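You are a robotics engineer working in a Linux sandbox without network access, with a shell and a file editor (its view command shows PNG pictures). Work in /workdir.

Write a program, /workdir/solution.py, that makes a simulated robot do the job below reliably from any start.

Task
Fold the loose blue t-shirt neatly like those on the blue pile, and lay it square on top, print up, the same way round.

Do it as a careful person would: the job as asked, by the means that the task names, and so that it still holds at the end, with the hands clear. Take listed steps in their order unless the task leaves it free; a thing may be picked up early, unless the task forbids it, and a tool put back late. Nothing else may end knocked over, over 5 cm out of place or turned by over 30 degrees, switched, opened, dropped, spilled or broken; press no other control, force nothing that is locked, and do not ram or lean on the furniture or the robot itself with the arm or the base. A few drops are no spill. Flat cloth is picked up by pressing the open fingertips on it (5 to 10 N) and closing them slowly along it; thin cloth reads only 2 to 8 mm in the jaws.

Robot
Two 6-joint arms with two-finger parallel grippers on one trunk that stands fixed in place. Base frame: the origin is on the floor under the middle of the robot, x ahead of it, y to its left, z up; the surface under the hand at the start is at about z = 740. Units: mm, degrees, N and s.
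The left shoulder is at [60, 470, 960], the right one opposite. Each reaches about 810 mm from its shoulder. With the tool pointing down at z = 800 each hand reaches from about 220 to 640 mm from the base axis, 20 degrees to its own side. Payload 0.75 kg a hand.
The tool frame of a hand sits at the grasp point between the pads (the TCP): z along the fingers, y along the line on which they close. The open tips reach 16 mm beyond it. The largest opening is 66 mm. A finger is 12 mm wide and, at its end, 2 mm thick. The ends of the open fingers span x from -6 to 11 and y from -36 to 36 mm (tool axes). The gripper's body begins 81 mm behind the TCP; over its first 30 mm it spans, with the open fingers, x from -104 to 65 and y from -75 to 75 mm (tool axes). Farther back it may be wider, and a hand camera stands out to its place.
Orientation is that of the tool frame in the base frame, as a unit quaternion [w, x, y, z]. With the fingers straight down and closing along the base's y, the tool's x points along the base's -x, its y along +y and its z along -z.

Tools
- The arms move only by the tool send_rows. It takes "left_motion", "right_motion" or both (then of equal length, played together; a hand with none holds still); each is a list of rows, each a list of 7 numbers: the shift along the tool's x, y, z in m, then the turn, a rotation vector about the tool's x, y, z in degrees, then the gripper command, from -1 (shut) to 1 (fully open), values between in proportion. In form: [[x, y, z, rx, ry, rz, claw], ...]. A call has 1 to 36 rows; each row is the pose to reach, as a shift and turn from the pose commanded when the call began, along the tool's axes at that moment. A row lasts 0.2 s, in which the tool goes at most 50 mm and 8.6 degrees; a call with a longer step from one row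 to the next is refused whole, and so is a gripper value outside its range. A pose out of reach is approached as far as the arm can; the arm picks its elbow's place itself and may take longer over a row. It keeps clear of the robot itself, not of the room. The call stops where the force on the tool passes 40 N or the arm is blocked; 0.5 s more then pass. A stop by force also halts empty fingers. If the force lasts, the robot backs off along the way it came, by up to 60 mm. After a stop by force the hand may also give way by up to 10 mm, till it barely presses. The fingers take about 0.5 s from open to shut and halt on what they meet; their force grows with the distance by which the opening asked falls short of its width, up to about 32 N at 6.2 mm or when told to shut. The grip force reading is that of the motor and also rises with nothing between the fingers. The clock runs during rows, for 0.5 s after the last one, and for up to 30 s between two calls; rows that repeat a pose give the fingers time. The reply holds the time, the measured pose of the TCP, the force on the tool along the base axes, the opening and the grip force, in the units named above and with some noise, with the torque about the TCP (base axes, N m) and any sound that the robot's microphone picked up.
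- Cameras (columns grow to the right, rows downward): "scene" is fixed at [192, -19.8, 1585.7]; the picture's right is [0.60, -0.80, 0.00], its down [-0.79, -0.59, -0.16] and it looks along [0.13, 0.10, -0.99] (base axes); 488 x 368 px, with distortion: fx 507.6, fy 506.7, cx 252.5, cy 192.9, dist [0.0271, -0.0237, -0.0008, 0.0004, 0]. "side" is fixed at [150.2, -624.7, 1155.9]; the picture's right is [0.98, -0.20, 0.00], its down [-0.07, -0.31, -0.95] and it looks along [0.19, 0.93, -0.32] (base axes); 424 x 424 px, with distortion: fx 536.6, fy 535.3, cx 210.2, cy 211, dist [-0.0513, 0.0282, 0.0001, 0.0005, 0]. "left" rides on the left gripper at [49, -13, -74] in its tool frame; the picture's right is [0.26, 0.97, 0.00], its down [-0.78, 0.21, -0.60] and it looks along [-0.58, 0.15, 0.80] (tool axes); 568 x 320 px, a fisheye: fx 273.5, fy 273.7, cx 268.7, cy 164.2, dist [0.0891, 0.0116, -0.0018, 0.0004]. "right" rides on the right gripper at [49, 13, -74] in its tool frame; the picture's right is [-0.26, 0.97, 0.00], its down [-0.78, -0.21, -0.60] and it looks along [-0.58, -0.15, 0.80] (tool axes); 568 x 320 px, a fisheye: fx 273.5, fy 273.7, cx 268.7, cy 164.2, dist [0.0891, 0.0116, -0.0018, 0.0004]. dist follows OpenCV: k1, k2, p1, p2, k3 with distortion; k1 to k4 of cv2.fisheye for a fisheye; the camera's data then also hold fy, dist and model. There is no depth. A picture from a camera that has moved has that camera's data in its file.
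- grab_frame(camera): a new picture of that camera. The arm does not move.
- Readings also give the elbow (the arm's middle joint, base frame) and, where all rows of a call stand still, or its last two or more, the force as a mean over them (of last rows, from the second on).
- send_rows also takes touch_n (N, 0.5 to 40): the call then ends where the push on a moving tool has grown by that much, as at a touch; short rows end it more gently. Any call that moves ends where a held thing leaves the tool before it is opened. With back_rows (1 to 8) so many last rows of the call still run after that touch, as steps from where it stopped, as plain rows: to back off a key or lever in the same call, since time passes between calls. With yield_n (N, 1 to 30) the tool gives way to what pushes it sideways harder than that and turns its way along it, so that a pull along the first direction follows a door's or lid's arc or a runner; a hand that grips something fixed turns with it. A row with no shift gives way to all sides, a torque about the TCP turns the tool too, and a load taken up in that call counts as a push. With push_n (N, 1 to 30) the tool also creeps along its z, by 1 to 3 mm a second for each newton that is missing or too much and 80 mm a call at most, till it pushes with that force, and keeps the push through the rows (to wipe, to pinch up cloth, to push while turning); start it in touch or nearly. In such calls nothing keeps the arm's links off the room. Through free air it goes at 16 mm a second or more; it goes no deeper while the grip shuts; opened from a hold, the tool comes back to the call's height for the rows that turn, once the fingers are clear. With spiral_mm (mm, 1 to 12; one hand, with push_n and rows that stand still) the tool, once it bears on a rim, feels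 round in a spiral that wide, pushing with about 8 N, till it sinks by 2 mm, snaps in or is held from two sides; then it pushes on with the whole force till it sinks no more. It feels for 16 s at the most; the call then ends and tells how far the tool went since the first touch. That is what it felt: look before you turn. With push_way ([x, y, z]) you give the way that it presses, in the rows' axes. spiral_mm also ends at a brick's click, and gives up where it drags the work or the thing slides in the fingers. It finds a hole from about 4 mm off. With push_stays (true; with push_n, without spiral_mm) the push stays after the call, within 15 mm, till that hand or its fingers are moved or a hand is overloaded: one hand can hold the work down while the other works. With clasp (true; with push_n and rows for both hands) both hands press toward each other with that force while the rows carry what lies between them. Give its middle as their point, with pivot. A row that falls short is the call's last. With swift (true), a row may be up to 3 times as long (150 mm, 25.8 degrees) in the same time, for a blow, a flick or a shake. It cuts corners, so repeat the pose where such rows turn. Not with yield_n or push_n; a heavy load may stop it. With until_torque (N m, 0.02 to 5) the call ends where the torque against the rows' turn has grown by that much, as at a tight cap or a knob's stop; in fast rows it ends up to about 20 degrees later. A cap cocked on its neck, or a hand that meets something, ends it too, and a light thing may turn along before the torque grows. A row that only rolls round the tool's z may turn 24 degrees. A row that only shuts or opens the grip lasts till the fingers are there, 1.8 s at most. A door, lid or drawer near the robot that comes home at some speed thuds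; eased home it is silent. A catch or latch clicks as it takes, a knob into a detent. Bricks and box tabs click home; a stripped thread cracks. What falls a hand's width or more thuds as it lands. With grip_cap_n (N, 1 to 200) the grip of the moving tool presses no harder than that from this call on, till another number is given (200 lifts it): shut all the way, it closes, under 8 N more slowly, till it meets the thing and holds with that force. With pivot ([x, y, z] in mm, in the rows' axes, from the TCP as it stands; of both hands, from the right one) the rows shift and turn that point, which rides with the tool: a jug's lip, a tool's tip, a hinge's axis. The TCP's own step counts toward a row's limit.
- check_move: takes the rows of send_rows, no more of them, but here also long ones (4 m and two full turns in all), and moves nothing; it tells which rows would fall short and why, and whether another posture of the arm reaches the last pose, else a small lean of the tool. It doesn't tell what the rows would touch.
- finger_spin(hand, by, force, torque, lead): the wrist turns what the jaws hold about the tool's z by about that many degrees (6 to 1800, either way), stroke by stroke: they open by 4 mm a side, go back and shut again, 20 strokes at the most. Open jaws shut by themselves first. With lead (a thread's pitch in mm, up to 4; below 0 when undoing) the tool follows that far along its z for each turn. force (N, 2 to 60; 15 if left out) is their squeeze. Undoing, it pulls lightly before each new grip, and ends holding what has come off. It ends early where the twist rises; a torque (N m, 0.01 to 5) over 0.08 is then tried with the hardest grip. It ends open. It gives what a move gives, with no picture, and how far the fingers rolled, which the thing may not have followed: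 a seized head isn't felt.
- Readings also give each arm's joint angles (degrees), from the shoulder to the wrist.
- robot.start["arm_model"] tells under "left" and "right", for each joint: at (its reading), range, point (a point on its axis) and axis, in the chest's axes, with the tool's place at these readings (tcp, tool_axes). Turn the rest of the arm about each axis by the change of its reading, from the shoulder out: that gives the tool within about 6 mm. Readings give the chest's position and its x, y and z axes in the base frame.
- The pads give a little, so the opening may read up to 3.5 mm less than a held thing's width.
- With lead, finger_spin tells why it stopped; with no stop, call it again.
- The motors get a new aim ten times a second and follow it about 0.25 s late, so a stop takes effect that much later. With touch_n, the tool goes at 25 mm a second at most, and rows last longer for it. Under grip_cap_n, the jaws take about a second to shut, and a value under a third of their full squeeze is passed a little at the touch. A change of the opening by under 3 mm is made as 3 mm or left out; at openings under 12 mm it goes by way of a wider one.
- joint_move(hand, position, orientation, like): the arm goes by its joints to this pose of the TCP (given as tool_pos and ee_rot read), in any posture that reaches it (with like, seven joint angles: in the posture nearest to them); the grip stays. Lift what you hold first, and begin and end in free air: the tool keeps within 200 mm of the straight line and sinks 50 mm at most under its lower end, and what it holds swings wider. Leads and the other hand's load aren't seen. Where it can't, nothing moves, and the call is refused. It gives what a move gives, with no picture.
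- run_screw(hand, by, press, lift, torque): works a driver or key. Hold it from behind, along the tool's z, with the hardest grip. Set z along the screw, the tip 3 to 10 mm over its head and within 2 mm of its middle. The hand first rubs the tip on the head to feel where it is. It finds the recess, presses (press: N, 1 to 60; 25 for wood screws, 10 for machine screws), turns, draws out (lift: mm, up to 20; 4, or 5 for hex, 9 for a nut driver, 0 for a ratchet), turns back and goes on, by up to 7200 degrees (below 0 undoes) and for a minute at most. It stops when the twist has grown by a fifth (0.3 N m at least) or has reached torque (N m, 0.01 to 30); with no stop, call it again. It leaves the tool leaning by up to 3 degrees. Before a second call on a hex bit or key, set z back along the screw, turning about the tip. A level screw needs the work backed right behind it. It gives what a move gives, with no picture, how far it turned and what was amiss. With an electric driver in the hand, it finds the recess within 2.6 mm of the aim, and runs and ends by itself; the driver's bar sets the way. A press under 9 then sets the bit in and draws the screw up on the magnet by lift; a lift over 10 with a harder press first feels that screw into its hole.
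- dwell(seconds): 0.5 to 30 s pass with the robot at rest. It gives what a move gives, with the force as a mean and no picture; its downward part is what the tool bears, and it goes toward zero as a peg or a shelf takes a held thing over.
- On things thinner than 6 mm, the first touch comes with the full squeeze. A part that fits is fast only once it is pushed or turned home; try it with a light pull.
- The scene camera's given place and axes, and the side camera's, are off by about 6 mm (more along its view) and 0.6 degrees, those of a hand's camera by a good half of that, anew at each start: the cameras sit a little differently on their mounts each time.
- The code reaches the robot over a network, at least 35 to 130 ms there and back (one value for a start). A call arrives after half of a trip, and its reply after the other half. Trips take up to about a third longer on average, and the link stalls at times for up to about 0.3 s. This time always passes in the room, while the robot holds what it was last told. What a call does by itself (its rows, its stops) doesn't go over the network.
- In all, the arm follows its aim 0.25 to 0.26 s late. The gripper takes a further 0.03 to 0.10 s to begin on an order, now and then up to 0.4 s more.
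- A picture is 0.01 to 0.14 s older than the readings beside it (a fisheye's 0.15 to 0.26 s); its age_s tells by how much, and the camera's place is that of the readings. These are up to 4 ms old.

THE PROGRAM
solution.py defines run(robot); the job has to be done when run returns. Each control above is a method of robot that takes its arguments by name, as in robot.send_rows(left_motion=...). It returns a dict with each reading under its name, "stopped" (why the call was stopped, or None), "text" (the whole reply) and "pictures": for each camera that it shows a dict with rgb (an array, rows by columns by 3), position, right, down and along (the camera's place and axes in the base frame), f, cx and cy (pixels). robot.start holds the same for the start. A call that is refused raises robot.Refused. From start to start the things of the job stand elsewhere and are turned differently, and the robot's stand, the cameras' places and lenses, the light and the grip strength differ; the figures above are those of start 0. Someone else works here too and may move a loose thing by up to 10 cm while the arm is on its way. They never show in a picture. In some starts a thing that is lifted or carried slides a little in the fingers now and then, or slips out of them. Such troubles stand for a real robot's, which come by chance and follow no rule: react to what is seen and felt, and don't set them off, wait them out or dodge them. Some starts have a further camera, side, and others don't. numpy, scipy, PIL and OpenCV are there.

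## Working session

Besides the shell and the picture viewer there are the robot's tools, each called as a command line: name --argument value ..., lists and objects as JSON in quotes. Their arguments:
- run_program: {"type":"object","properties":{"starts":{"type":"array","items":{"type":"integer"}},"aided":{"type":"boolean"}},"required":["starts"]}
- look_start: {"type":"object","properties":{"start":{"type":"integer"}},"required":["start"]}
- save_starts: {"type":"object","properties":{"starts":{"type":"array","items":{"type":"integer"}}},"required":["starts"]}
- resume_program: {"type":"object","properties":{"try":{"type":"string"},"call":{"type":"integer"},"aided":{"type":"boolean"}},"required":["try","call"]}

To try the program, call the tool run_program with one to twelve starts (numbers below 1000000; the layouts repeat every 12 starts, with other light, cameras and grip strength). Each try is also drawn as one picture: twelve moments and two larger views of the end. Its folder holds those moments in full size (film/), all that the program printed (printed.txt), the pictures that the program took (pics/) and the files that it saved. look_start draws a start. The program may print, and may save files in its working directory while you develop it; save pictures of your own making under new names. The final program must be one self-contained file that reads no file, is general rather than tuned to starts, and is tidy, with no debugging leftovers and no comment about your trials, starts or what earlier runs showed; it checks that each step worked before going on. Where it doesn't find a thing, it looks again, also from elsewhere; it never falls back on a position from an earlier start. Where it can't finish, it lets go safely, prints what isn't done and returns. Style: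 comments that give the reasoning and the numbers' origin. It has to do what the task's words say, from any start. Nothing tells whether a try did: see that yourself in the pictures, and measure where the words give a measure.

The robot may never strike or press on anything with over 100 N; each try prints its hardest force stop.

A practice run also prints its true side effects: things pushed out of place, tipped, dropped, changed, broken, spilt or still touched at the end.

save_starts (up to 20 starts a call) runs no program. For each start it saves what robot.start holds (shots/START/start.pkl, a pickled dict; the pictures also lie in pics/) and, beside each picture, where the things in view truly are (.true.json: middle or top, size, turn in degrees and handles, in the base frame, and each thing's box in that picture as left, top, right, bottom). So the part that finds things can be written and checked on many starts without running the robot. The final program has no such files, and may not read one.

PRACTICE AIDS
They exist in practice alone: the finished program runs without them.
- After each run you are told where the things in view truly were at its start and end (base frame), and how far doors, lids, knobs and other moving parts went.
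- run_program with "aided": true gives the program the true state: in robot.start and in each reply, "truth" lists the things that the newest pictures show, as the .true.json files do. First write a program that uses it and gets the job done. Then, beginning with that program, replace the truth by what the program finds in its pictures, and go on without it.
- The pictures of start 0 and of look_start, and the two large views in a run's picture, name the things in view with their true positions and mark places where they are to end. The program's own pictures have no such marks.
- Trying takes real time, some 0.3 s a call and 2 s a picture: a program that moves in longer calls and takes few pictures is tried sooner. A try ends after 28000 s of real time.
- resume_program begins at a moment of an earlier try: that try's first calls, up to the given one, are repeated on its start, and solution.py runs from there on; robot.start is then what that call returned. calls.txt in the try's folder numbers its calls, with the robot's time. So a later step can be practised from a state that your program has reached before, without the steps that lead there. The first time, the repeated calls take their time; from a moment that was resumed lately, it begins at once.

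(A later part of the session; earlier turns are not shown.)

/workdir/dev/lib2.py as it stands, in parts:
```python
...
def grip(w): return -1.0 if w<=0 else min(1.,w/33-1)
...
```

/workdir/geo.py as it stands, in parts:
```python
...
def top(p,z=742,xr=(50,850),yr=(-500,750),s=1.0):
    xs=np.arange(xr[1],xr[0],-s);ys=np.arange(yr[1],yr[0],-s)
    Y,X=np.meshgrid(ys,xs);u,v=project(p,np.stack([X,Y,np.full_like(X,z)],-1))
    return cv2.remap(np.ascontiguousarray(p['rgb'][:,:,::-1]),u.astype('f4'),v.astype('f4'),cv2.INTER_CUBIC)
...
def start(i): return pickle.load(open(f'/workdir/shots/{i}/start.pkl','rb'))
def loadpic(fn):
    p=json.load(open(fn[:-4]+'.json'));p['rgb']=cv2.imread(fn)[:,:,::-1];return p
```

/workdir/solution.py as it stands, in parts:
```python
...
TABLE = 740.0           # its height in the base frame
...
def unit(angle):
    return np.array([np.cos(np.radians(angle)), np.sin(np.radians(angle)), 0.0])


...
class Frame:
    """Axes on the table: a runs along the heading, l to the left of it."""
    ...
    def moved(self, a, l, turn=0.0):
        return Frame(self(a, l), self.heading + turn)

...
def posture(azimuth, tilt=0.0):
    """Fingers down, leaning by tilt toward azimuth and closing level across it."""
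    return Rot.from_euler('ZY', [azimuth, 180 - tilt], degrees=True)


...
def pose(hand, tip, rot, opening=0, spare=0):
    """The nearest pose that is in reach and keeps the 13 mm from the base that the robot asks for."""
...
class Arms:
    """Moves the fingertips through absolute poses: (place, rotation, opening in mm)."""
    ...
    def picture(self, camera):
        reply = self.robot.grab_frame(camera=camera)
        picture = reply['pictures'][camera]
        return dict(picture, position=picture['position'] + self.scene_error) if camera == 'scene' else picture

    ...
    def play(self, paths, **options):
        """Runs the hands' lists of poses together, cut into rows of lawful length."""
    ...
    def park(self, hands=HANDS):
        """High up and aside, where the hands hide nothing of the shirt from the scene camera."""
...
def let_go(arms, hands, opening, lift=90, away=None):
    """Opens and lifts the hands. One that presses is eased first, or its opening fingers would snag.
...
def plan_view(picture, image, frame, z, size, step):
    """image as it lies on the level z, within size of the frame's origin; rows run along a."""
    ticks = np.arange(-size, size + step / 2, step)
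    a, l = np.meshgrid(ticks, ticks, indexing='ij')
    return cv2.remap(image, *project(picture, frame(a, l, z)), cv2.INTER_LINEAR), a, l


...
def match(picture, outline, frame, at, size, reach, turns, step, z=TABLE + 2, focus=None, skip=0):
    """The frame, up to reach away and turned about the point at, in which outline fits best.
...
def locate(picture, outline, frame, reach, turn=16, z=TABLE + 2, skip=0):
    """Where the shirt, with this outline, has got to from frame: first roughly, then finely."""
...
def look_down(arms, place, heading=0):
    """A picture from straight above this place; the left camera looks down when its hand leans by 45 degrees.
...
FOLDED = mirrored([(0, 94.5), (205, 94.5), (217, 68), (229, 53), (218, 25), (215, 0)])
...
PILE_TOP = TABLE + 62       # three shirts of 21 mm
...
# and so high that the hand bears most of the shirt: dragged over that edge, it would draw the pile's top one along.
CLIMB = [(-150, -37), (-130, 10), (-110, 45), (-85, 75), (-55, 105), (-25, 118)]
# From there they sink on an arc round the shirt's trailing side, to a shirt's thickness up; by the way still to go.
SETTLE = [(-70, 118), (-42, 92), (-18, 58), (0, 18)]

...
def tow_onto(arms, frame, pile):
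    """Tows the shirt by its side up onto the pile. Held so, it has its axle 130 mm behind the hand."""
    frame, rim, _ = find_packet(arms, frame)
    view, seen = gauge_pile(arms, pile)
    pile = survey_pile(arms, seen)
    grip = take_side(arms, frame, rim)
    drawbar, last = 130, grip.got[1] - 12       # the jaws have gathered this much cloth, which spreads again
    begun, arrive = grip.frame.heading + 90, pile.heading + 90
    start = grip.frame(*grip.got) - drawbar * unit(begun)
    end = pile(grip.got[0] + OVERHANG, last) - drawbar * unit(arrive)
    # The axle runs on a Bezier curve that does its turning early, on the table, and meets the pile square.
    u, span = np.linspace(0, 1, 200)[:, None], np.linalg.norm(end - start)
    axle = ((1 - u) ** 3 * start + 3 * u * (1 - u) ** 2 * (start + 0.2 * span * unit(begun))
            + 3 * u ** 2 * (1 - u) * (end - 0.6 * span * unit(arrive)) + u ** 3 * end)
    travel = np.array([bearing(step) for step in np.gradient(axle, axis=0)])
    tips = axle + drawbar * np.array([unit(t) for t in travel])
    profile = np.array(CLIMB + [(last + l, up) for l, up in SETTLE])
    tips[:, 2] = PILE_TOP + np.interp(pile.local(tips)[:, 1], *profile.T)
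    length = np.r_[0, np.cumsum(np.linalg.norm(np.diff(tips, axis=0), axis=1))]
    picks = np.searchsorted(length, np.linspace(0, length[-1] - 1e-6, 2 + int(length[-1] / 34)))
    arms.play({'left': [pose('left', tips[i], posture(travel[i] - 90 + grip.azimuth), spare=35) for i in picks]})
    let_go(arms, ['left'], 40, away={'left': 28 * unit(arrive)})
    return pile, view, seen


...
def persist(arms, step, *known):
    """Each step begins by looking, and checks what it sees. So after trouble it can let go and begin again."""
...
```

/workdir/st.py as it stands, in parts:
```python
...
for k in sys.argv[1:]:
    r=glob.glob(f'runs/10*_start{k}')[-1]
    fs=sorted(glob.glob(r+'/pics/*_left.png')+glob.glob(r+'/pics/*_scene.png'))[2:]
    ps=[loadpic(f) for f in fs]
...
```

View /workdir/m2.png

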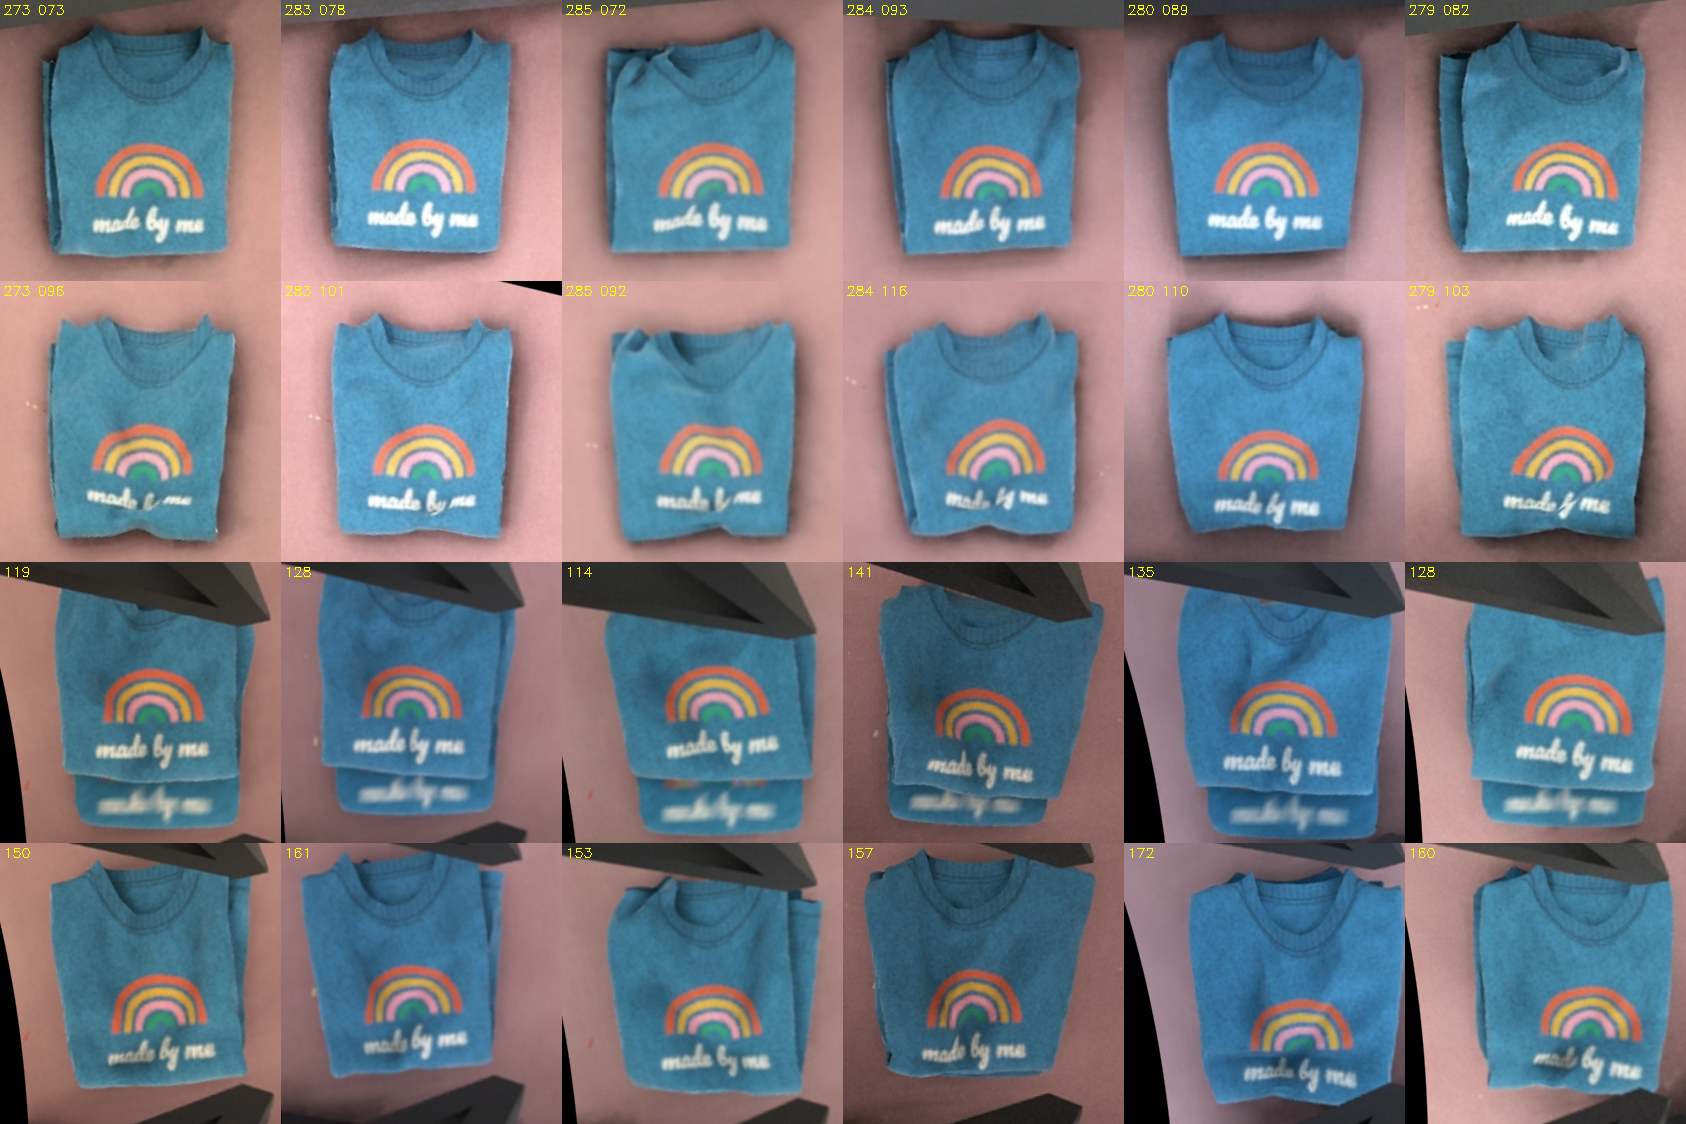

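```bash
cd /workdir; for f in $(ls dev/solution_*.py | tail -22); do echo $f $(grep -hE "^(LEAD|HALF_WIDTHS|CLIMB|SETTLE)" $f | cut -d'#' -f1 | tr -d ' ') $(grep -h "thinnest=5" $f | tr -d ' ') $(grep -hA1 "grip = Spot('left', rim, corner.frame" $f | head -1| tr -d ' ' | tail -c 12); done; cat mk.py; cat src/r1.py; cat src/p1.py; sed -n '/^class Spot/,/^def drag/p' solution.py; for k in 283 284 285; do echo $k; wc -l runs/104_start$k/calls.txt; done; sed -n '88,116p' runs/104_start285/calls.txt | cut -c1-110
```

```text
dev/solution_087.py HALF_WIDTHS=np.array([90,83]) LEAD=6 CLIMB=[(-150,-37),(-130,10),(-110,45),(-85,75),(-55,105),(-25,118)] SETTLE=[(-70,118),(-42,92),(-18,58),(0,18)] pinch(arms,[grip],within=7,thinnest=5.5,give=10) )),0,66,56,
dev/solution_091.py HALF_WIDTHS=np.array([88,81]) LEAD=4 CLIMB=[(-150,-37),(-130,10),(-110,45),(-85,75),(-55,105),(-25,118)] SETTLE=[(-70,118),(-42,92),(-18,58),(0,18)] pinch(arms,[grip],within=7,thinnest=5.5,give=10) )),0,66,56,
dev/solution_098.py HALF_WIDTHS=np.array([88,81]) LEAD=5 CLIMB=[(-150,-37),(-130,10),(-110,45),(-85,75),(-55,105),(-25,118)] SETTLE=[(-70,118),(-42,92),(-18,58),(0,18)] pinch(arms,[grip],within=7,thinnest=5.5,give=10) )),0,66,56,
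dev/solution_101.py HALF_WIDTHS=np.array([88,81]) LEAD=10 CLIMB=[(-150,-37),(-130,10),(-110,45),(-85,75),(-55,105),(-25,118)] SETTLE=[(-70,118),(-42,92),(-18,58),(0,18)] pinch(arms,[grip],within=7,thinnest=5.5,give=10) )),0,66,56,
dev/solution_102.py HALF_WIDTHS=np.array([88,81]) LEAD=3 CLIMB=[(-150,-37),(-130,10),(-110,45),(-85,75),(-55,105),(-25,118)] SETTLE=[(-70,118),(-42,92),(-18,58),(0,18)] pinch(arms,[grip],within=7,thinnest=5.5,give=10) )),0,66,56,
dev/solution_103.py HALF_WIDTHS=np.array([84,81]) LEAD=9 CLIMB=[(-150,-37),(-130,10),(-110,45),(-85,75),(-55,105),(-25,118)] SETTLE=[(-70,118),(-42,92),(-18,58),(0,18)] pinch(arms,[grip],within=7,thinnest=5.5,give=10) )),0,66,56,
import sys,pickle,glob,os
keys={tuple(pickle.load(open(f,'rb'))['left_tool_pos']):int(f.split('/')[1]) for f in glob.glob('shots/*/start.pkl')}
fs=sorted(glob.glob('src/[a-z]_*.py'))
src=''.join(open(f).read() for f in fs)
if sys.argv[1:]==['final']:
    src=''.join(l for l in src.splitlines(True) if '#DEV' not in l)
else:
    src+=open('src/dev.py').read()+f"KEYS={keys!r}\n"+'CKS=['+','.join(open(f).read() for q in open('cks.txt').read().split() for f in sorted(glob.glob(f'runs/{q}*/ck_*.txt')))+']\n'+''.join(open('src/'+a+'.py').read()+'\n' for a in sys.argv[1:])
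import re
src=re.sub(r'\n+# -----',r'\n\n\n# -----',src)
open('solution.py','w').write(src);compile(src,'s','exec')
STOP=False
def restore(robot):
    cks=[thaw(c) for c in CKS]
    name,calls,goal,err,args,tr,t,pos=min(cks,key=lambda c:abs(c[6]-robot.start['time_s'])+np.linalg.norm(np.array(c[7])-robot.start['left_tool_pos']))
    arms=Arms(robot);arms.goal={h:tuple(g) for h,g in goal.items()};arms.scene_error=err;TRUTH.update(tr);truth('pile')
    MARK[0]=args[-1];CALLS[0]=calls;arms.robot=count(robot)
    log('RESUME',name,calls,t,robot.start['time_s'])
    return arms,name,args
def run(robot):
    arms,name,args=restore(robot)
    try:
        if name=='tow':
            frame,pile,mark=args;pile,view,seen=persist(arms,tow_onto,frame,pile)
        elif name=='held':
            grip,pile,view,seen,mark=args;tow_held(arms,grip,pile,view,seen)
        else:pile,view,seen,mark=args
        if name!='square':check('square',arms,pile,view,seen,mark)
        if STOP:
            lies=on_pile(arms,view,seen,mark);truth('over');log('over lies', lies.origin[:2].round(), round(lies.heading, 1));truth('end');return
        draw_square(arms,pile,view,seen,mark)
    except Trouble as t:print(t)
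VAR={}
import re
def rows_of(arms,h,poses):
    tip0,rot0,_=arms.goal[h];back,tcp0=rot0.inv(),tip0-rot0.apply(TIP)
    return [[*(back.apply(tip-rot.apply(TIP)-tcp0)/1000).tolist(),*(back*rot).as_rotvec(degrees=True).tolist(),0.4] for tip,rot in poses]
def run(robot):
    arms=Arms(robot);arms.park();h='left'
    arms.play({h:[(np.array([330,150,900.]),posture(-140,10),48)]})
    xs=np.arange(290,165,-5);first=True
    for az in (-90,-110,-130,-150,-180):
      for tilt in (0,14,28,40):
        out=[]
        for y in (100,0,-60,-100,-130,-160,-200):
            P=[(np.array([x,y,745.]),posture(az,tilt)) for x in xs]
            r=robot.check_move(left_motion=rows_of(arms,h,P))
            if first or (az,tilt,y)==(-150,14,-100):log({k:v for k,v in r.items() if k!='pictures'});first=False
            with open('raw.txt','a') as f:print(az,tilt,y,r['text'].replace('\n',' / '),file=f)
    # what is the base after a short row
    arms.play({h:[(np.array([260,-100,800.]),posture(-150,14),48)]});show(arms,'a',[h])
    g=arms.goal[h]
    r=robot.send_rows(left_motion=rows_of(arms,h,[(np.array([x,-100,800.]),posture(-150,14)) for x in (240,220,200,185)]));log(r['text'])
    arms.last=r;arms.goal[h]=(np.array([185,-100,800.]),posture(-150,14),48);show(arms,'b',[h])
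    arms.play({h:[(np.array([260,-100,800.]),posture(-150,14),48)]});show(arms,'c',[h]);log(arms.last['text'])
    arms.picture('scene');arms.picture('side')
class Spot:
    """A place at the cloth's edge, and how a hand stands over it.

    The joints' readings are off by a centimetre or two at the tips, differently in each posture.
    The hand's camera shares that error, so a close-up of the spot gives the frame in which this
    hand, in this posture, truly meets it.

    The jaws close across the outline at its point edge, one finger bite millimetres on the cloth.
    The tips meet something at the height top, and the outline lies at the height z. The hand leans
    by least degrees or more, and hovers higher by thick. It is rolled by roll degrees so that the
    outer finger reaches the table beside thick cloth. A straight edge tells only the offset across it.
    """

    def __init__(self, hand, outline, frame, edge, azimuth, opening, bite,
                 top=CLOTH, z=TABLE + 2, least=0, thick=0, roll=1, straight=False):
        self.hand, self.outline, self.frame, self.edge = hand, outline, frame, np.array(edge, float)
        self.azimuth, self.opening, self.top, self.z = azimuth, opening, top, z
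        self.least, self.thick, self.roll, self.straight = least, thick, roll, straight
        across = unit(azimuth + 90)[:2]
        self.inward = across * np.sign(across @ (outline.mean(axis=0) - self.edge))
        self.at = self.edge + (bite - opening / 2) * self.inward
        self.rot, self.lag, self.rise, self.got = None, np.zeros(3), 0.0, None

    def place(self, z=0.0):
        return self.frame(*self.at, z)

    def stand(self, spare=4):
        """Chooses the posture. Far out, the hand turns toward its arm's line, along which it can lean."""
        if self.rot is not None and in_reach(self.hand, self.place(TABLE - 10), self.rot):
            return
        wish = self.frame.heading + self.azimuth
        toward = np.sign(bearing(self.place() - SHOULDER[self.hand]) - wish)
        options = [(turn, level_posture(self.hand, self.place(), wish + toward * turn, self.least, spare))
                   for turn in range(0, 36, 5)]
        options = [(turn + tilt_of(rot), turn, rot) for turn, rot in options if rot is not None]
        if not options:
            raise Trouble('a place to grip is out of reach')
        _, turn, self.rot = min(options, key=lambda option: option[0])
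        self.azimuth += toward * turn

    def above(self, heights):
        self.stand()
        rot = Rot.from_rotvec(unit(self.frame.heading + bearing(self.inward) - 90) * np.radians(self.roll)) * self.rot
        levels = [self.top + self.rise + up + self.thick * (up > 20) for up in heights]
        return [pose(self.hand, self.place(z) - self.lag, rot, self.opening) for z in levels]

    def look(self, arms):
        """Moves the frame to where the hand's camera sees the outline. Gives how far that was."""
        frame, fit = match(arms.picture(self.hand), self.outline, self.frame, self.edge, 80, 36,
                           range(-12, 13, 2), 1, z=self.z + self.rise, focus=40)
        shift = frame(*self.edge) - self.frame(*self.edge)
        if self.straight:
            inward = self.inward @ self.frame.axes[:2]
            shift = inward * (inward @ shift)
        if fit < 0.7:
            raise Trouble('the cloth is not where it was seen')
        self.frame = self.frame.shifted(shift)
        return np.linalg.norm(shift)


def sight(arms, spot, approach):
    """Hovers over the spot until its place, as this hand reads it, has settled."""
    for _ in range(3):
        arms.play({spot.hand: spot.above(approach)})
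        if spot.look(arms) < 14:
            break
        approach = approach[-1:]
    return spot.frame(*spot.edge)


def softness(hand, tip):
    """How many millimetres the arm gives for each newton. That grows with the square of its stretch."""
    return np.clip(np.linalg.norm((tip - SHOULDER[hand])[:2]) / 530, 0.48, 1.05) ** 2


def press_down(arms, hands, force):
    """Lowers the hands until they read that force.

    Friction alone can read nearly as much. So the arm must also have given by 8 mm, or the reading
    have grown by 7 N on the way down; failing both, it must come to 6 N more.
    """
    first = {h: arms.press(h) for h in hands}
    for _ in range(14):
        borne = {h: arms.lag(h)[2] > 8 or arms.press(h) > first[h] + 7 for h in hands}
        short = {h: force - arms.press(h) for h in hands}
        short = {h: n for h, n in short.items() if n > (1.5 if borne[h] else -6) and arms.lag(h)[2] < 18}
        if not short:
            return
        arms.play({h: [pose(h, *arms.nudge(h, (0, 0, -softness(h, arms.tip(h)) * np.clip(n, 3.5, 7))))]
                   for h, n in short.items()})


def easing(arms, hand):
    """How far to raise a pressing hand before it shuts: the tips' friction adds twice the push to the force read."""
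    soft = softness(hand, arms.tip(hand))
    return np.clip(min(min(soft, 0.6) * (arms.press(hand) - 13), arms.lag(hand)[2] - 8 * soft), 0, 4)


def back_off(arms, spots):
    """On the way up a hand trails its command by as much as 20 mm, so it is sent well above the cloth."""
    let_go(arms, [s.hand for s in spots], spots[0].opening, 55 + spots[0].thick)


def touch(arms, spots, force, within, approach):
    """Sets the open tips on the spots, by the hands' cameras.

    The camera looks at a slant, so a wrong height puts the cloth in a wrong place. The look from
    above is therefore checked by one taken in touch, where the height is known.
    """
    arms.play({s.hand: s.above(approach) for s in spots})
    for s in spots:
        if s.look(arms) > 30:       # nearly as far as one look searches
            sight(arms, s, approach[-1:])
        # Pressing makes the tips skid about 2 mm away from the shoulder.
        s.lag = arms.lag(s.hand) * [1, 1, 0] + 2 * unit(bearing(s.place() - SHOULDER[s.hand]))
    for slack in (1, 1.3, 2, 3):
        arms.play({s.hand: s.above((22, 12, 3, -7 * softness(s.hand, s.place()))) for s in spots})
        press_down(arms, [s.hand for s in spots], force)
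        again = []
        for s in spots:
            s.rise, s.lag = arms.tip(s.hand)[2] - s.top, arms.lag(s.hand) * [1, 1, 0]
            if not s.thick:
                s.look(arms)
            miss = (s.above([0])[0][0] - arms.goal[s.hand][0])[:2]
            if np.linalg.norm(miss) > within * slack:
                again.append(s)
        spots = again
        if not spots:
            return
        back_off(arms, spots)
    raise Trouble('the cloth could not be aimed at')


def pinch(arms, spots, within=6, thinnest=1.0, give=0):
    """Presses the open tips on the spots and shuts them; a hand that got nothing tries again.

    The tips are set within so many millimetres of their places, and move inward by give as they shut.
    """
    approach, stops = (90, 50, 24), 0
    for force in (12, 13, 14, 14):      # as read; some of it is the joints' friction
        touch(arms, spots, force, within, approach)
        approach = (24,)
        for s in spots:
            s.got = s.frame.local(arms.tip(s.hand))
        # The give drives the outer finger into the cloth, so the hand rises a little with it.
        ease = {s.hand: easing(arms, s.hand) + give / 20 + 3 * stops for s in spots}
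        try:
            arms.play({s.hand: [arms.nudge(s.hand, np.r_[give * s.inward, ease[s.hand]] @ s.frame.axes, 0)]
                       for s in spots}, grip_cap_n=25)
            # A row that also moves does not wait for the fingers.
            if any(ease.values()):
                arms.play({s.hand: [arms.goal[s.hand]] * 4 for s in spots})
        except Trouble:
            # A fingertip has snagged, and the stop has halted the fingers: begin again.
            back_off(arms, spots)
            stops += 1
            continue
        # Empty jaws read 0; one fold of this cloth reads more than 1 mm.
        spots = [s for s in spots if arms.width(s.hand) < thinnest]
        if not spots:
            return
        # A hand is truly rolled by up to 6 degrees from its reading, so one finger may have hovered.
        # Shutting draws the hand toward the other one, which bore the load.
        for s in spots:
            drawn_in = (s.frame.local(arms.tip(s.hand)) - s.got) @ s.inward - give
            s.at, s.roll = s.at + 3 * s.inward, s.roll + (5 if drawn_in > 0 else -5)
        back_off(arms, spots)
    raise Trouble('the cloth could not be pinched')


def unmoved(arms, outline, frame, within, z=TABLE + 2):
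    """Checks that nobody has shifted the shirt since it was seen in frame. The hands may hide most of it."""
    middle = (outline[:, 0].max() / 2, 0)
    now, fit = match(arms.picture('scene'), outline, frame, middle, middle[0] + 100, 110, (-8, -4, 0, 4, 8), 4, z)
    if fit > 0.85 and np.linalg.norm(now(*middle) - frame(*middle)) > within:
        raise Trouble('the shirt was moved')


# ----------------------------------------------------------------- folding

# Half the width at the hem and at the shoulder. The shirts on the pile are 189 mm wide, and the sleeves make the
# shoulder end spread again to about that. The hem end stays narrower, and so hidden when towing fans the halves out.
HALF_WIDTHS = np.array([84, 81])
SHOULDER_AT = 424       # from the hem to where a side fold meets the shoulder
SHIFTED = 120           # how far to search, since someone may move the shirt by 100 mm
LEAD = 9                # the tow onto the pile shifts the upper half on the lower, so it is laid this far to the left
# The way of the shoulder corners in the half fold, as distance from the hem and height. A higher arc
# lets the sleeves swing out, and a lower one drags the lower half along. It ends 50 mm short.
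HALF_FOLD = np.array([(400, 12), (398, 60), (390, 105), (340, 114), (200, 110), (139, 105),
                      (114, 92), (96, 60), (86, 30)], float)
# Cloth grips cloth better than the table, so the upper half is lifted off the lower before it is moved on.
# Each step is a share of the move, a give toward the fold that keeps the cloth slack, and a height.
HOP = [(0, 8, 30), (0, 20, 62), (0.5, 22, 68), (1, 24, 62), (1, 8, 30), (1, 0, 0)]


def hand_on(side):
    return 'left' if side > 0 else 'right'


def dragged(frame, held, pull, spread, middle=240):
283
142 runs/104_start283/calls.txt
284
137 runs/104_start284/calls.txt
285
133 runs/104_start285/calls.txt
88 145.2 s send_rows
89 145.4 s grab_frame
90 146.8 s send_rows
91 148.1 s send_rows
92 149.5 s send_rows
93 149.6 s grab_frame
94 153.5 s send_rows
95 155.7 s send_rows
96 158.9 s send_rows
97 159.0 s grab_frame
98 161.5 s send_rows
99 161.6 s grab_frame
100 163.5 s send_rows
101 163.6 s grab_frame
102 165.0 s send_rows
103 165.8 s send_rows
104 166.6 s send_rows
105 167.4 s send_rows
106 168.2 s send_rows
107 169.0 s send_rows
108 169.8 s send_rows
109 170.6 s send_rows
110 172.0 s send_rows
111 173.4 s send_rows
112 175.3 s send_rows
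113 177.4 s send_rows
114 179.5 s send_rows
115 179.6 s grab_frame
116 182.3 s send_rows
```

```bash
cd /workdir; cat > st2.py <<'E'
import glob,cv2,numpy as np,sys
from geo import *
exec(open('solution.py').read())
cols=[]
def show(p,F,z,a=115,tag=''):
    im=np.ascontiguousarray(plan_view(p,np.ascontiguousarray(p['rgb'][:,:,::-1]),F.moved(a,0),z,140,1)[0][::-1,::-1])
    for l in (-90,90):cv2.line(im,(140+l,0),(140+l,20),(0,255,255),1);cv2.line(im,(140+l,260),(140+l,280),(0,255,255),1)
    cv2.putText(im,tag,(3,14),0,0.45,(0,255,255),1);return im
for k in sys.argv[1:]:
    r=glob.glob(f'runs/10*_start{k}')[-1]
    fs=sorted(glob.glob(r+'/pics/*_scene.png'))[-2:]
    ps=[loadpic(f) for f in fs]
    f,fit=match(ps[0],FOLDED,Frame((400,0),0).moved(-115,0),(115,0),330,220,range(-42,43,6),6,TABLE+14)
    f=locate(ps[0],FOLDED,f,20,z=TABLE+14)
    cols.append(np.vstack([show(p,f,TABLE+20,tag=k+' '+n.split('/')[-1][:3]) for p,n in zip(ps,fs)]))
cv2.imwrite('m2.png',np.hstack(cols))
E
python st2.py 273 283 285 284 280 279; sed -n '/^class Arms/,/^def let_go/p' solution.py; for k in 283 284 285; do echo $k; grep -n grab runs/104_start$k/calls.txt | tr '\n' ' ' | sed 's/grab_frame//g'; echo; done
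```

```text
class Arms:
    """Moves the fingertips through absolute poses: (place, rotation, opening in mm)."""

    def __init__(self, robot):
        self.robot = robot
        self.last = robot.start
        self.goal = {h: (self.tip(h), self.rot(h), 66) for h in HANDS}
        self.scene_error = np.zeros(3)      # where the hands find things, less where the scene camera shows them

    def rot(self, hand):
        w, x, y, z = self.last[hand + '_ee_rot']
        return Rot.from_quat([x, y, z, w])

    def tip(self, hand):
        return np.array(self.last[hand + '_tool_pos']) + self.rot(hand).apply(TIP)

    def lag(self, hand):
        """How far the soft arm rests from its command."""
        return self.tip(hand) - self.goal[hand][0]

    def width(self, hand):
        return self.last[hand + '_gripper_width']

    def press(self, hand):
        return self.last[hand + '_contact_force'][2]

    def picture(self, camera):
        reply = self.robot.grab_frame(camera=camera)
        picture = reply['pictures'][camera]
        return dict(picture, position=picture['position'] + self.scene_error) if camera == 'scene' else picture

    def nudge(self, hand, by=(0, 0, 0), opening=None):
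        tip, rot, old = self.goal[hand]
        return tip + by, rot, old if opening is None else opening

    def play(self, paths, **options):
        """Runs the hands' lists of poses together, cut into rows of lawful length."""
        count = max(len(path) for path in paths.values())
        rows, at = {h: [] for h in paths}, {h: self.goal[h] for h in paths}
        for i in range(count):
            to = {h: path[min(i, len(path) - 1)] for h, path in paths.items()}
            turns = {h: (to[h][1] * at[h][1].inv()).as_rotvec() for h in paths}
            # A row may go 50 mm and 8.6 degrees. In a turn the TCP goes up to 3 mm farther than the tips.
            parts = 1 + int(max(max(np.linalg.norm(to[h][0] - at[h][0]) / 46,
                                    np.degrees(np.linalg.norm(turns[h])) / 8.4) for h in paths))
            for h in paths:
                rows[h] += [(at[h][0] + (to[h][0] - at[h][0]) * u, Rot.from_rotvec(turns[h] * u) * at[h][1], to[h][2])
                            for u in np.arange(1, parts + 1) / parts]
            at = to
        done = self.send({h: rows[h][:36] for h in paths}, options)
        if any(rows[h][done:] for h in paths):
            self.play({h: rows[h][done:] for h in paths}, **options)

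    def send(self, rows, options):
        """One call. Gives how many rows were run, since a row that falls short is a call's last."""
        motions = {}
        for h, poses in rows.items():
            tip0, rot0, _ = self.goal[h]
            back, tcp0 = rot0.inv(), tip0 - rot0.apply(TIP)
            motions[h + '_motion'] = [[*(back.apply(tip - rot.apply(TIP) - tcp0) / 1000).tolist(),
                                       *(back * rot).as_rotvec(degrees=True).tolist(), claw(opening)]
                                      for tip, rot, opening in poses]
        self.last = self.robot.send_rows(**motions, **options)
        short = SHORTFALL.findall(self.last['text'])
        done = min([int(row) for _, row, _, _ in short] + [len(poses) for poses in rows.values()])
        for h, poses in rows.items():
            self.goal[h] = poses[done - 1]
        # Rows count from the pose commanded. After a shortfall or a stop, that is about where the hand is.
        for h, _, millimetres, degrees in short:
            tip, rot, opening = self.goal[h]
            self.goal[h] = (self.tip(h) if float(millimetres) > 5 else tip,
                            self.rot(h) if float(degrees) > 1 else rot, opening)
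        if self.last['stopped']:
            for h in rows:
                self.rebase(h)
            raise Trouble('a move was stopped: ' + self.last['stopped'])
        return done

    def rebase(self, hand):
        self.goal[hand] = self.tip(hand), self.rot(hand), self.goal[hand][2]

    def park(self, hands=HANDS):
        """High up and aside, where the hands hide nothing of the shirt from the scene camera."""
        self.play({h: [(np.array([300.0, 540.0 * SIDE[h], 995.0]), posture(-50 * SIDE[h]), self.goal[h][2])]
                   for h in hands})
        # Here a hand rests within 9 mm and 2 degrees of its command. More is left over from a stop.
        for h in hands:
            if np.linalg.norm(self.lag(h)) > 10 or (self.rot(h) * self.goal[h][1].inv()).magnitude() > np.radians(2.5):
                self.rebase(h)

    def clear(self):
        """Lets go of everything, lifts the hands straight off the cloth and parks them."""
        low = [h for h in HANDS if self.tip(h)[2] < 900]
        if low:
            let_go(self, low, 44)
        self.park()


def let_go(arms, hands, opening, lift=90, away=None):
283
2:2 2.6 s  4:4 5.7 s  7:7 8.0 s  9:9 9.9 s  12:12 14.8 s  14:14 16.4 s  16:16 18.0 s  19:19 23.4 s  21:21 26.8 s  24:24 29.1 s  26:26 31.1 s  29:29 33.4 s  31:31 37.6 s  33:33 39.2 s  36:36 44.5 s  38:38 49.7 s  42:42 52.8 s  48:48 63.0 s  50:50 67.2 s  51:51 67.3 s  55:55 70.5 s  56:56 70.6 s  59:59 73.8 s  61:61 79.3 s  62:62 79.3 s  64:64 81.2 s  68:68 87.5 s  70:70 91.9 s  72:72 93.6 s  74:74 98.0 s  76:76 101.6 s  81:81 106.8 s  87:87 128.3 s  89:89 133.2 s  91:91 137.2 s  93:93 138.1 s  95:95 139.6 s  98:98 143.3 s  100:100 144.2 s  102:102 145.9 s  107:107 151.1 s  111:111 160.3 s  113:113 162.9 s  115:115 164.8 s  127:127 178.9 s  129:129 181.8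 s  141:141 195.4 s  
284
2:2 2.5 s  4:4 5.7 s  8:8 8.7 s  12:12 12.2 s  15:15 15.4 s  18:18 20.3 s  20:20 21.8 s  23:23 27.1 s  25:25 30.5 s  28:28 32.7 s  32:32 36.2 s  35:35 39.4 s  38:38 42.0 s  40:40 46.2 s  42:42 47.9 s  45:45 53.4 s  47:47 58.5 s  50:50 61.3 s  57:57 72.4 s  59:59 76.4 s  60:60 76.5 s  64:64 79.6 s  65:65 79.7 s  69:69 83.2 s  71:71 85.6 s  73:73 91.0 s  74:74 91.1 s  76:76 92.9 s  80:80 103.7 s  82:82 108.1 s  84:84 109.7 s  86:86 114.0 s  88:88 117.9 s  93:93 122.7 s  99:99 144.3 s  101:101 149.1 s  103:103 153.1 s  105:105 153.9 s  107:107 155.4 s  110:110 159.0 s  112:112 160.7 s  117:117 165.1 s  121:121 175.0 s  123:123 177.5 s  125:125 178.3 s  127:127 180.0 s  136:136 191.5 s  
285
2:2 2.7 s  4:4 6.0 s  7:7 8.4 s  10:10 11.9 s  13:13 16.9 s  15:15 18.7 s  18:18 24.2 s  20:20 27.9 s  23:23 30.2 s  25:25 31.9 s  28:28 34.9 s  30:30 39.1 s  33:33 44.6 s  35:35 49.9 s  37:37 52.0 s  43:43 62.0 s  45:45 66.2 s  46:46 66.4 s  50:50 69.5 s  51:51 69.7 s  53:53 71.8 s  55:55 77.4 s  56:56 77.5 s  58:58 79.4 s  62:62 85.8 s  64:64 90.3 s  66:66 94.7 s  68:68 98.5 s  72:72 103.2 s  78:78 129.4 s  80:80 134.2 s  82:82 138.3 s  84:84 139.8 s  87:87 143.6 s  89:89 145.4 s  93:93 149.6 s  97:97 159.0 s  99:99 161.6 s  101:101 163.6 s  115:115 179.6 s  117:117 182.4 s  132:132 199.2 s  
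```

View /workdir/m2.png

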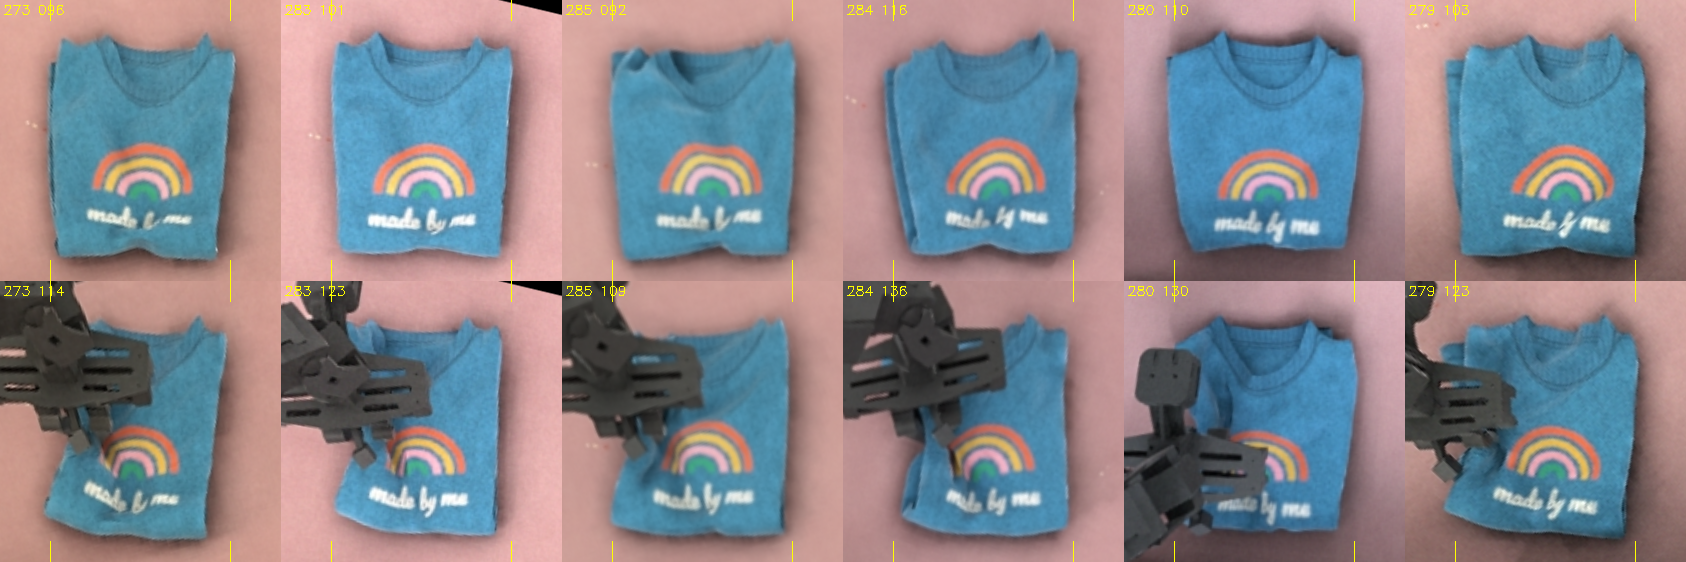

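```bash
cd /workdir; cat > var.py <<'E'
import sys
s=open('dev/solution_103.py').read()
v=sys.argv[1]
V={
'high':[("CLIMB = [(-150, -37), (-130, 10), (-110, 45), (-85, 75), (-55, 105), (-25, 118)]","CLIMB = [(-165, -37), (-145, 20), (-125, 70), (-105, 112), (-85, 138), (-60, 148)]"),
        ("SETTLE = [(-70, 118), (-42, 92), (-18, 58), (0, 18)]","SETTLE = [(-95, 145), (-68, 126), (-42, 96), (-18, 58), (0, 18)]")],
'slow':[("int(length[-1] / 34)","int(length[-1] / 17)")],
'again':[("    let_go(arms, ['left'], 40, away={'left': 28 * unit(arrive)})","    up = [(-6, 45), (-18, 70), (-42, 100), (-60, 112)]\n    arms.play({'left': [pose('left', tips[-1] + l * unit(arrive) + [0, 0, z - 18], posture(travel[-1] - 90 + grip.azimuth), spare=35) for l, z in up + up[-2::-1] + [(0, 18)]]})\n    let_go(arms, ['left'], 40, away={'left': 28 * unit(arrive)})")],
'low':[("CLIMB = [(-150, -37), (-130, 10), (-110, 45), (-85, 75), (-55, 105), (-25, 118)]","CLIMB = [(-150, -37), (-130, 10), (-110, 45), (-85, 70), (-55, 85), (-25, 88)]"),
        ("SETTLE = [(-70, 118), (-42, 92), (-18, 58), (0, 18)]","SETTLE = [(-42, 84), (-18, 58), (0, 18)]")],
}
for k in v.split('+'):
    for a,b in V.get(k,[]):
        assert a in s,a; s=s.replace(a,b)
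s+='''
def run(robot):
    arms=Arms(robot)
    T={128.3:(377,409,-80),144.3:(408,385,-69),129.4:(388,442,-79)}
    x,y,t=T[min(T,key=lambda k:abs(k-.1-robot.start['time_s']))]
    pile=Frame((x,y),t+90).moved(-114.5,0)
    arms.park()
    f,fit=match(arms.picture('scene'),FOLDED,Frame((400,0),0).moved(-115,0),(115,0),330,220,range(-42,43,6),6,TABLE+14)
    pile,view,seen=persist(arms,tow_onto,f,pile)
    p=look_down(arms,view.moved(30,0).origin,view.heading)
    import cv2
    im=np.ascontiguousarray(plan_view(p,np.ascontiguousarray(p['rgb'][:,:,::-1]),seen.moved(150,0),PILE_TOP+10,160,1)[0][::-1,::-1])
    for l in (-91,91):cv2.line(im,(160+l,0),(160+l,320),(0,255,255),1)
    cv2.putText(im,'%s %%d'%%x,(3,314),0,0.5,(0,255,255),1)
    cv2.imwrite('top.png',im)
'''%v
open('solution.py','w').write(s)
E
python var.py high
```

```text
(no output)
```

resume_program --try "104_start285" --call 77

```text
start 285: the program ran to its end; ended at 161 s after 22 calls; force stops 0; side effects: none; picture: runs/105_start285/film.png
truly, at the start (base frame, mm): blue t-shirt middle [451.0, 53.0, 742.0], its own corners (two of the hem, then the upper outer ends) [[223.0, -119.0, 742.0], [216.0, 214.0, 742.0], [560.0, 308.0, 743.0], [572.0, -197.0, 742.0]], the middle of its top edge [654.0, 57.0, 742.0], 100% lying open; folded blue t-shirt middle [388.0, 442.0, 792.0], turned -79.0 degrees; folded blue t-shirt middle [400.0, 447.0, 771.0], turned -77.0 degrees; folded blue t-shirt middle [393.0, 452.0, 750.0], turned -80.0 degrees
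truly, at the end (base frame, mm): blue t-shirt middle [430.0, 450.0, 815.0], its own corners (two of the hem, then the upper outer ends) [[495.0, 499.0, 806.0], [531.0, 345.0, 766.0], [448.0, 518.0, 837.0], [400.0, 465.0, 811.0]], the middle of its top edge [518.0, 469.0, 786.0], 27% lying open; folded blue t-shirt middle [388.0, 442.0, 792.0], turned -79.0 degrees; folded blue t-shirt middle [400.0, 447.0, 771.0], turned -77.0 degrees; folded blue t-shirt middle [393.0, 452.0, 750.0], turned -80.0 degrees
```

```bash
cd /workdir; python var.py again
```

```text
(no output)
```

resume_program --try "104_start285" --call 77

```text
start 285: the program ran to its end; ended at 162 s after 23 calls; force stops 0; side effects: none; picture: runs/106_start285/film.png
truly, at the start (base frame, mm): blue t-shirt middle [451.0, 53.0, 742.0], its own corners (two of the hem, then the upper outer ends) [[223.0, -119.0, 742.0], [216.0, 214.0, 742.0], [560.0, 308.0, 743.0], [572.0, -197.0, 742.0]], the middle of its top edge [654.0, 57.0, 742.0], 100% lying open; folded blue t-shirt middle [388.0, 442.0, 792.0], turned -79.0 degrees; folded blue t-shirt middle [400.0, 447.0, 771.0], turned -77.0 degrees; folded blue t-shirt middle [393.0, 452.0, 750.0], turned -80.0 degrees
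truly, at the end (base frame, mm): blue t-shirt middle [428.0, 458.0, 816.0], its own corners (two of the hem, then the upper outer ends) [[498.0, 526.0, 791.0], [514.0, 390.0, 784.0], [448.0, 518.0, 838.0], [398.0, 471.0, 813.0]], the middle of its top edge [518.0, 468.0, 783.0], 24% lying open; folded blue t-shirt middle [388.0, 442.0, 792.0], turned -78.0 degrees; folded blue t-shirt middle [400.0, 447.0, 771.0], turned -77.0 degrees; folded blue t-shirt middle [393.0, 452.0, 750.0], turned -80.0 degrees
```

```bash
cd /workdir; cp dev/solution_103.py solution.py; ls -dt runs/* | head -3; find runs -name top.png -newer var.py
```

```text
runs/106_start285
runs/105_start285
runs/104_start276
runs/106_start285/top.png
runs/105_start285/top.png
```

```bash
cd /workdir; cmp solution.py dev/solution_103.py && echo "solution.py = final build"; python -c "
import cv2,numpy as np
cv2.imwrite('m.png',np.hstack([cv2.resize(cv2.imread(f'runs/{k}_start285/top.png'),None,fx=1.6,fy=1.6) for k in (105,106)]))"; python z1.py 104 280 283 279 276
```

```text
solution.py = final build
```

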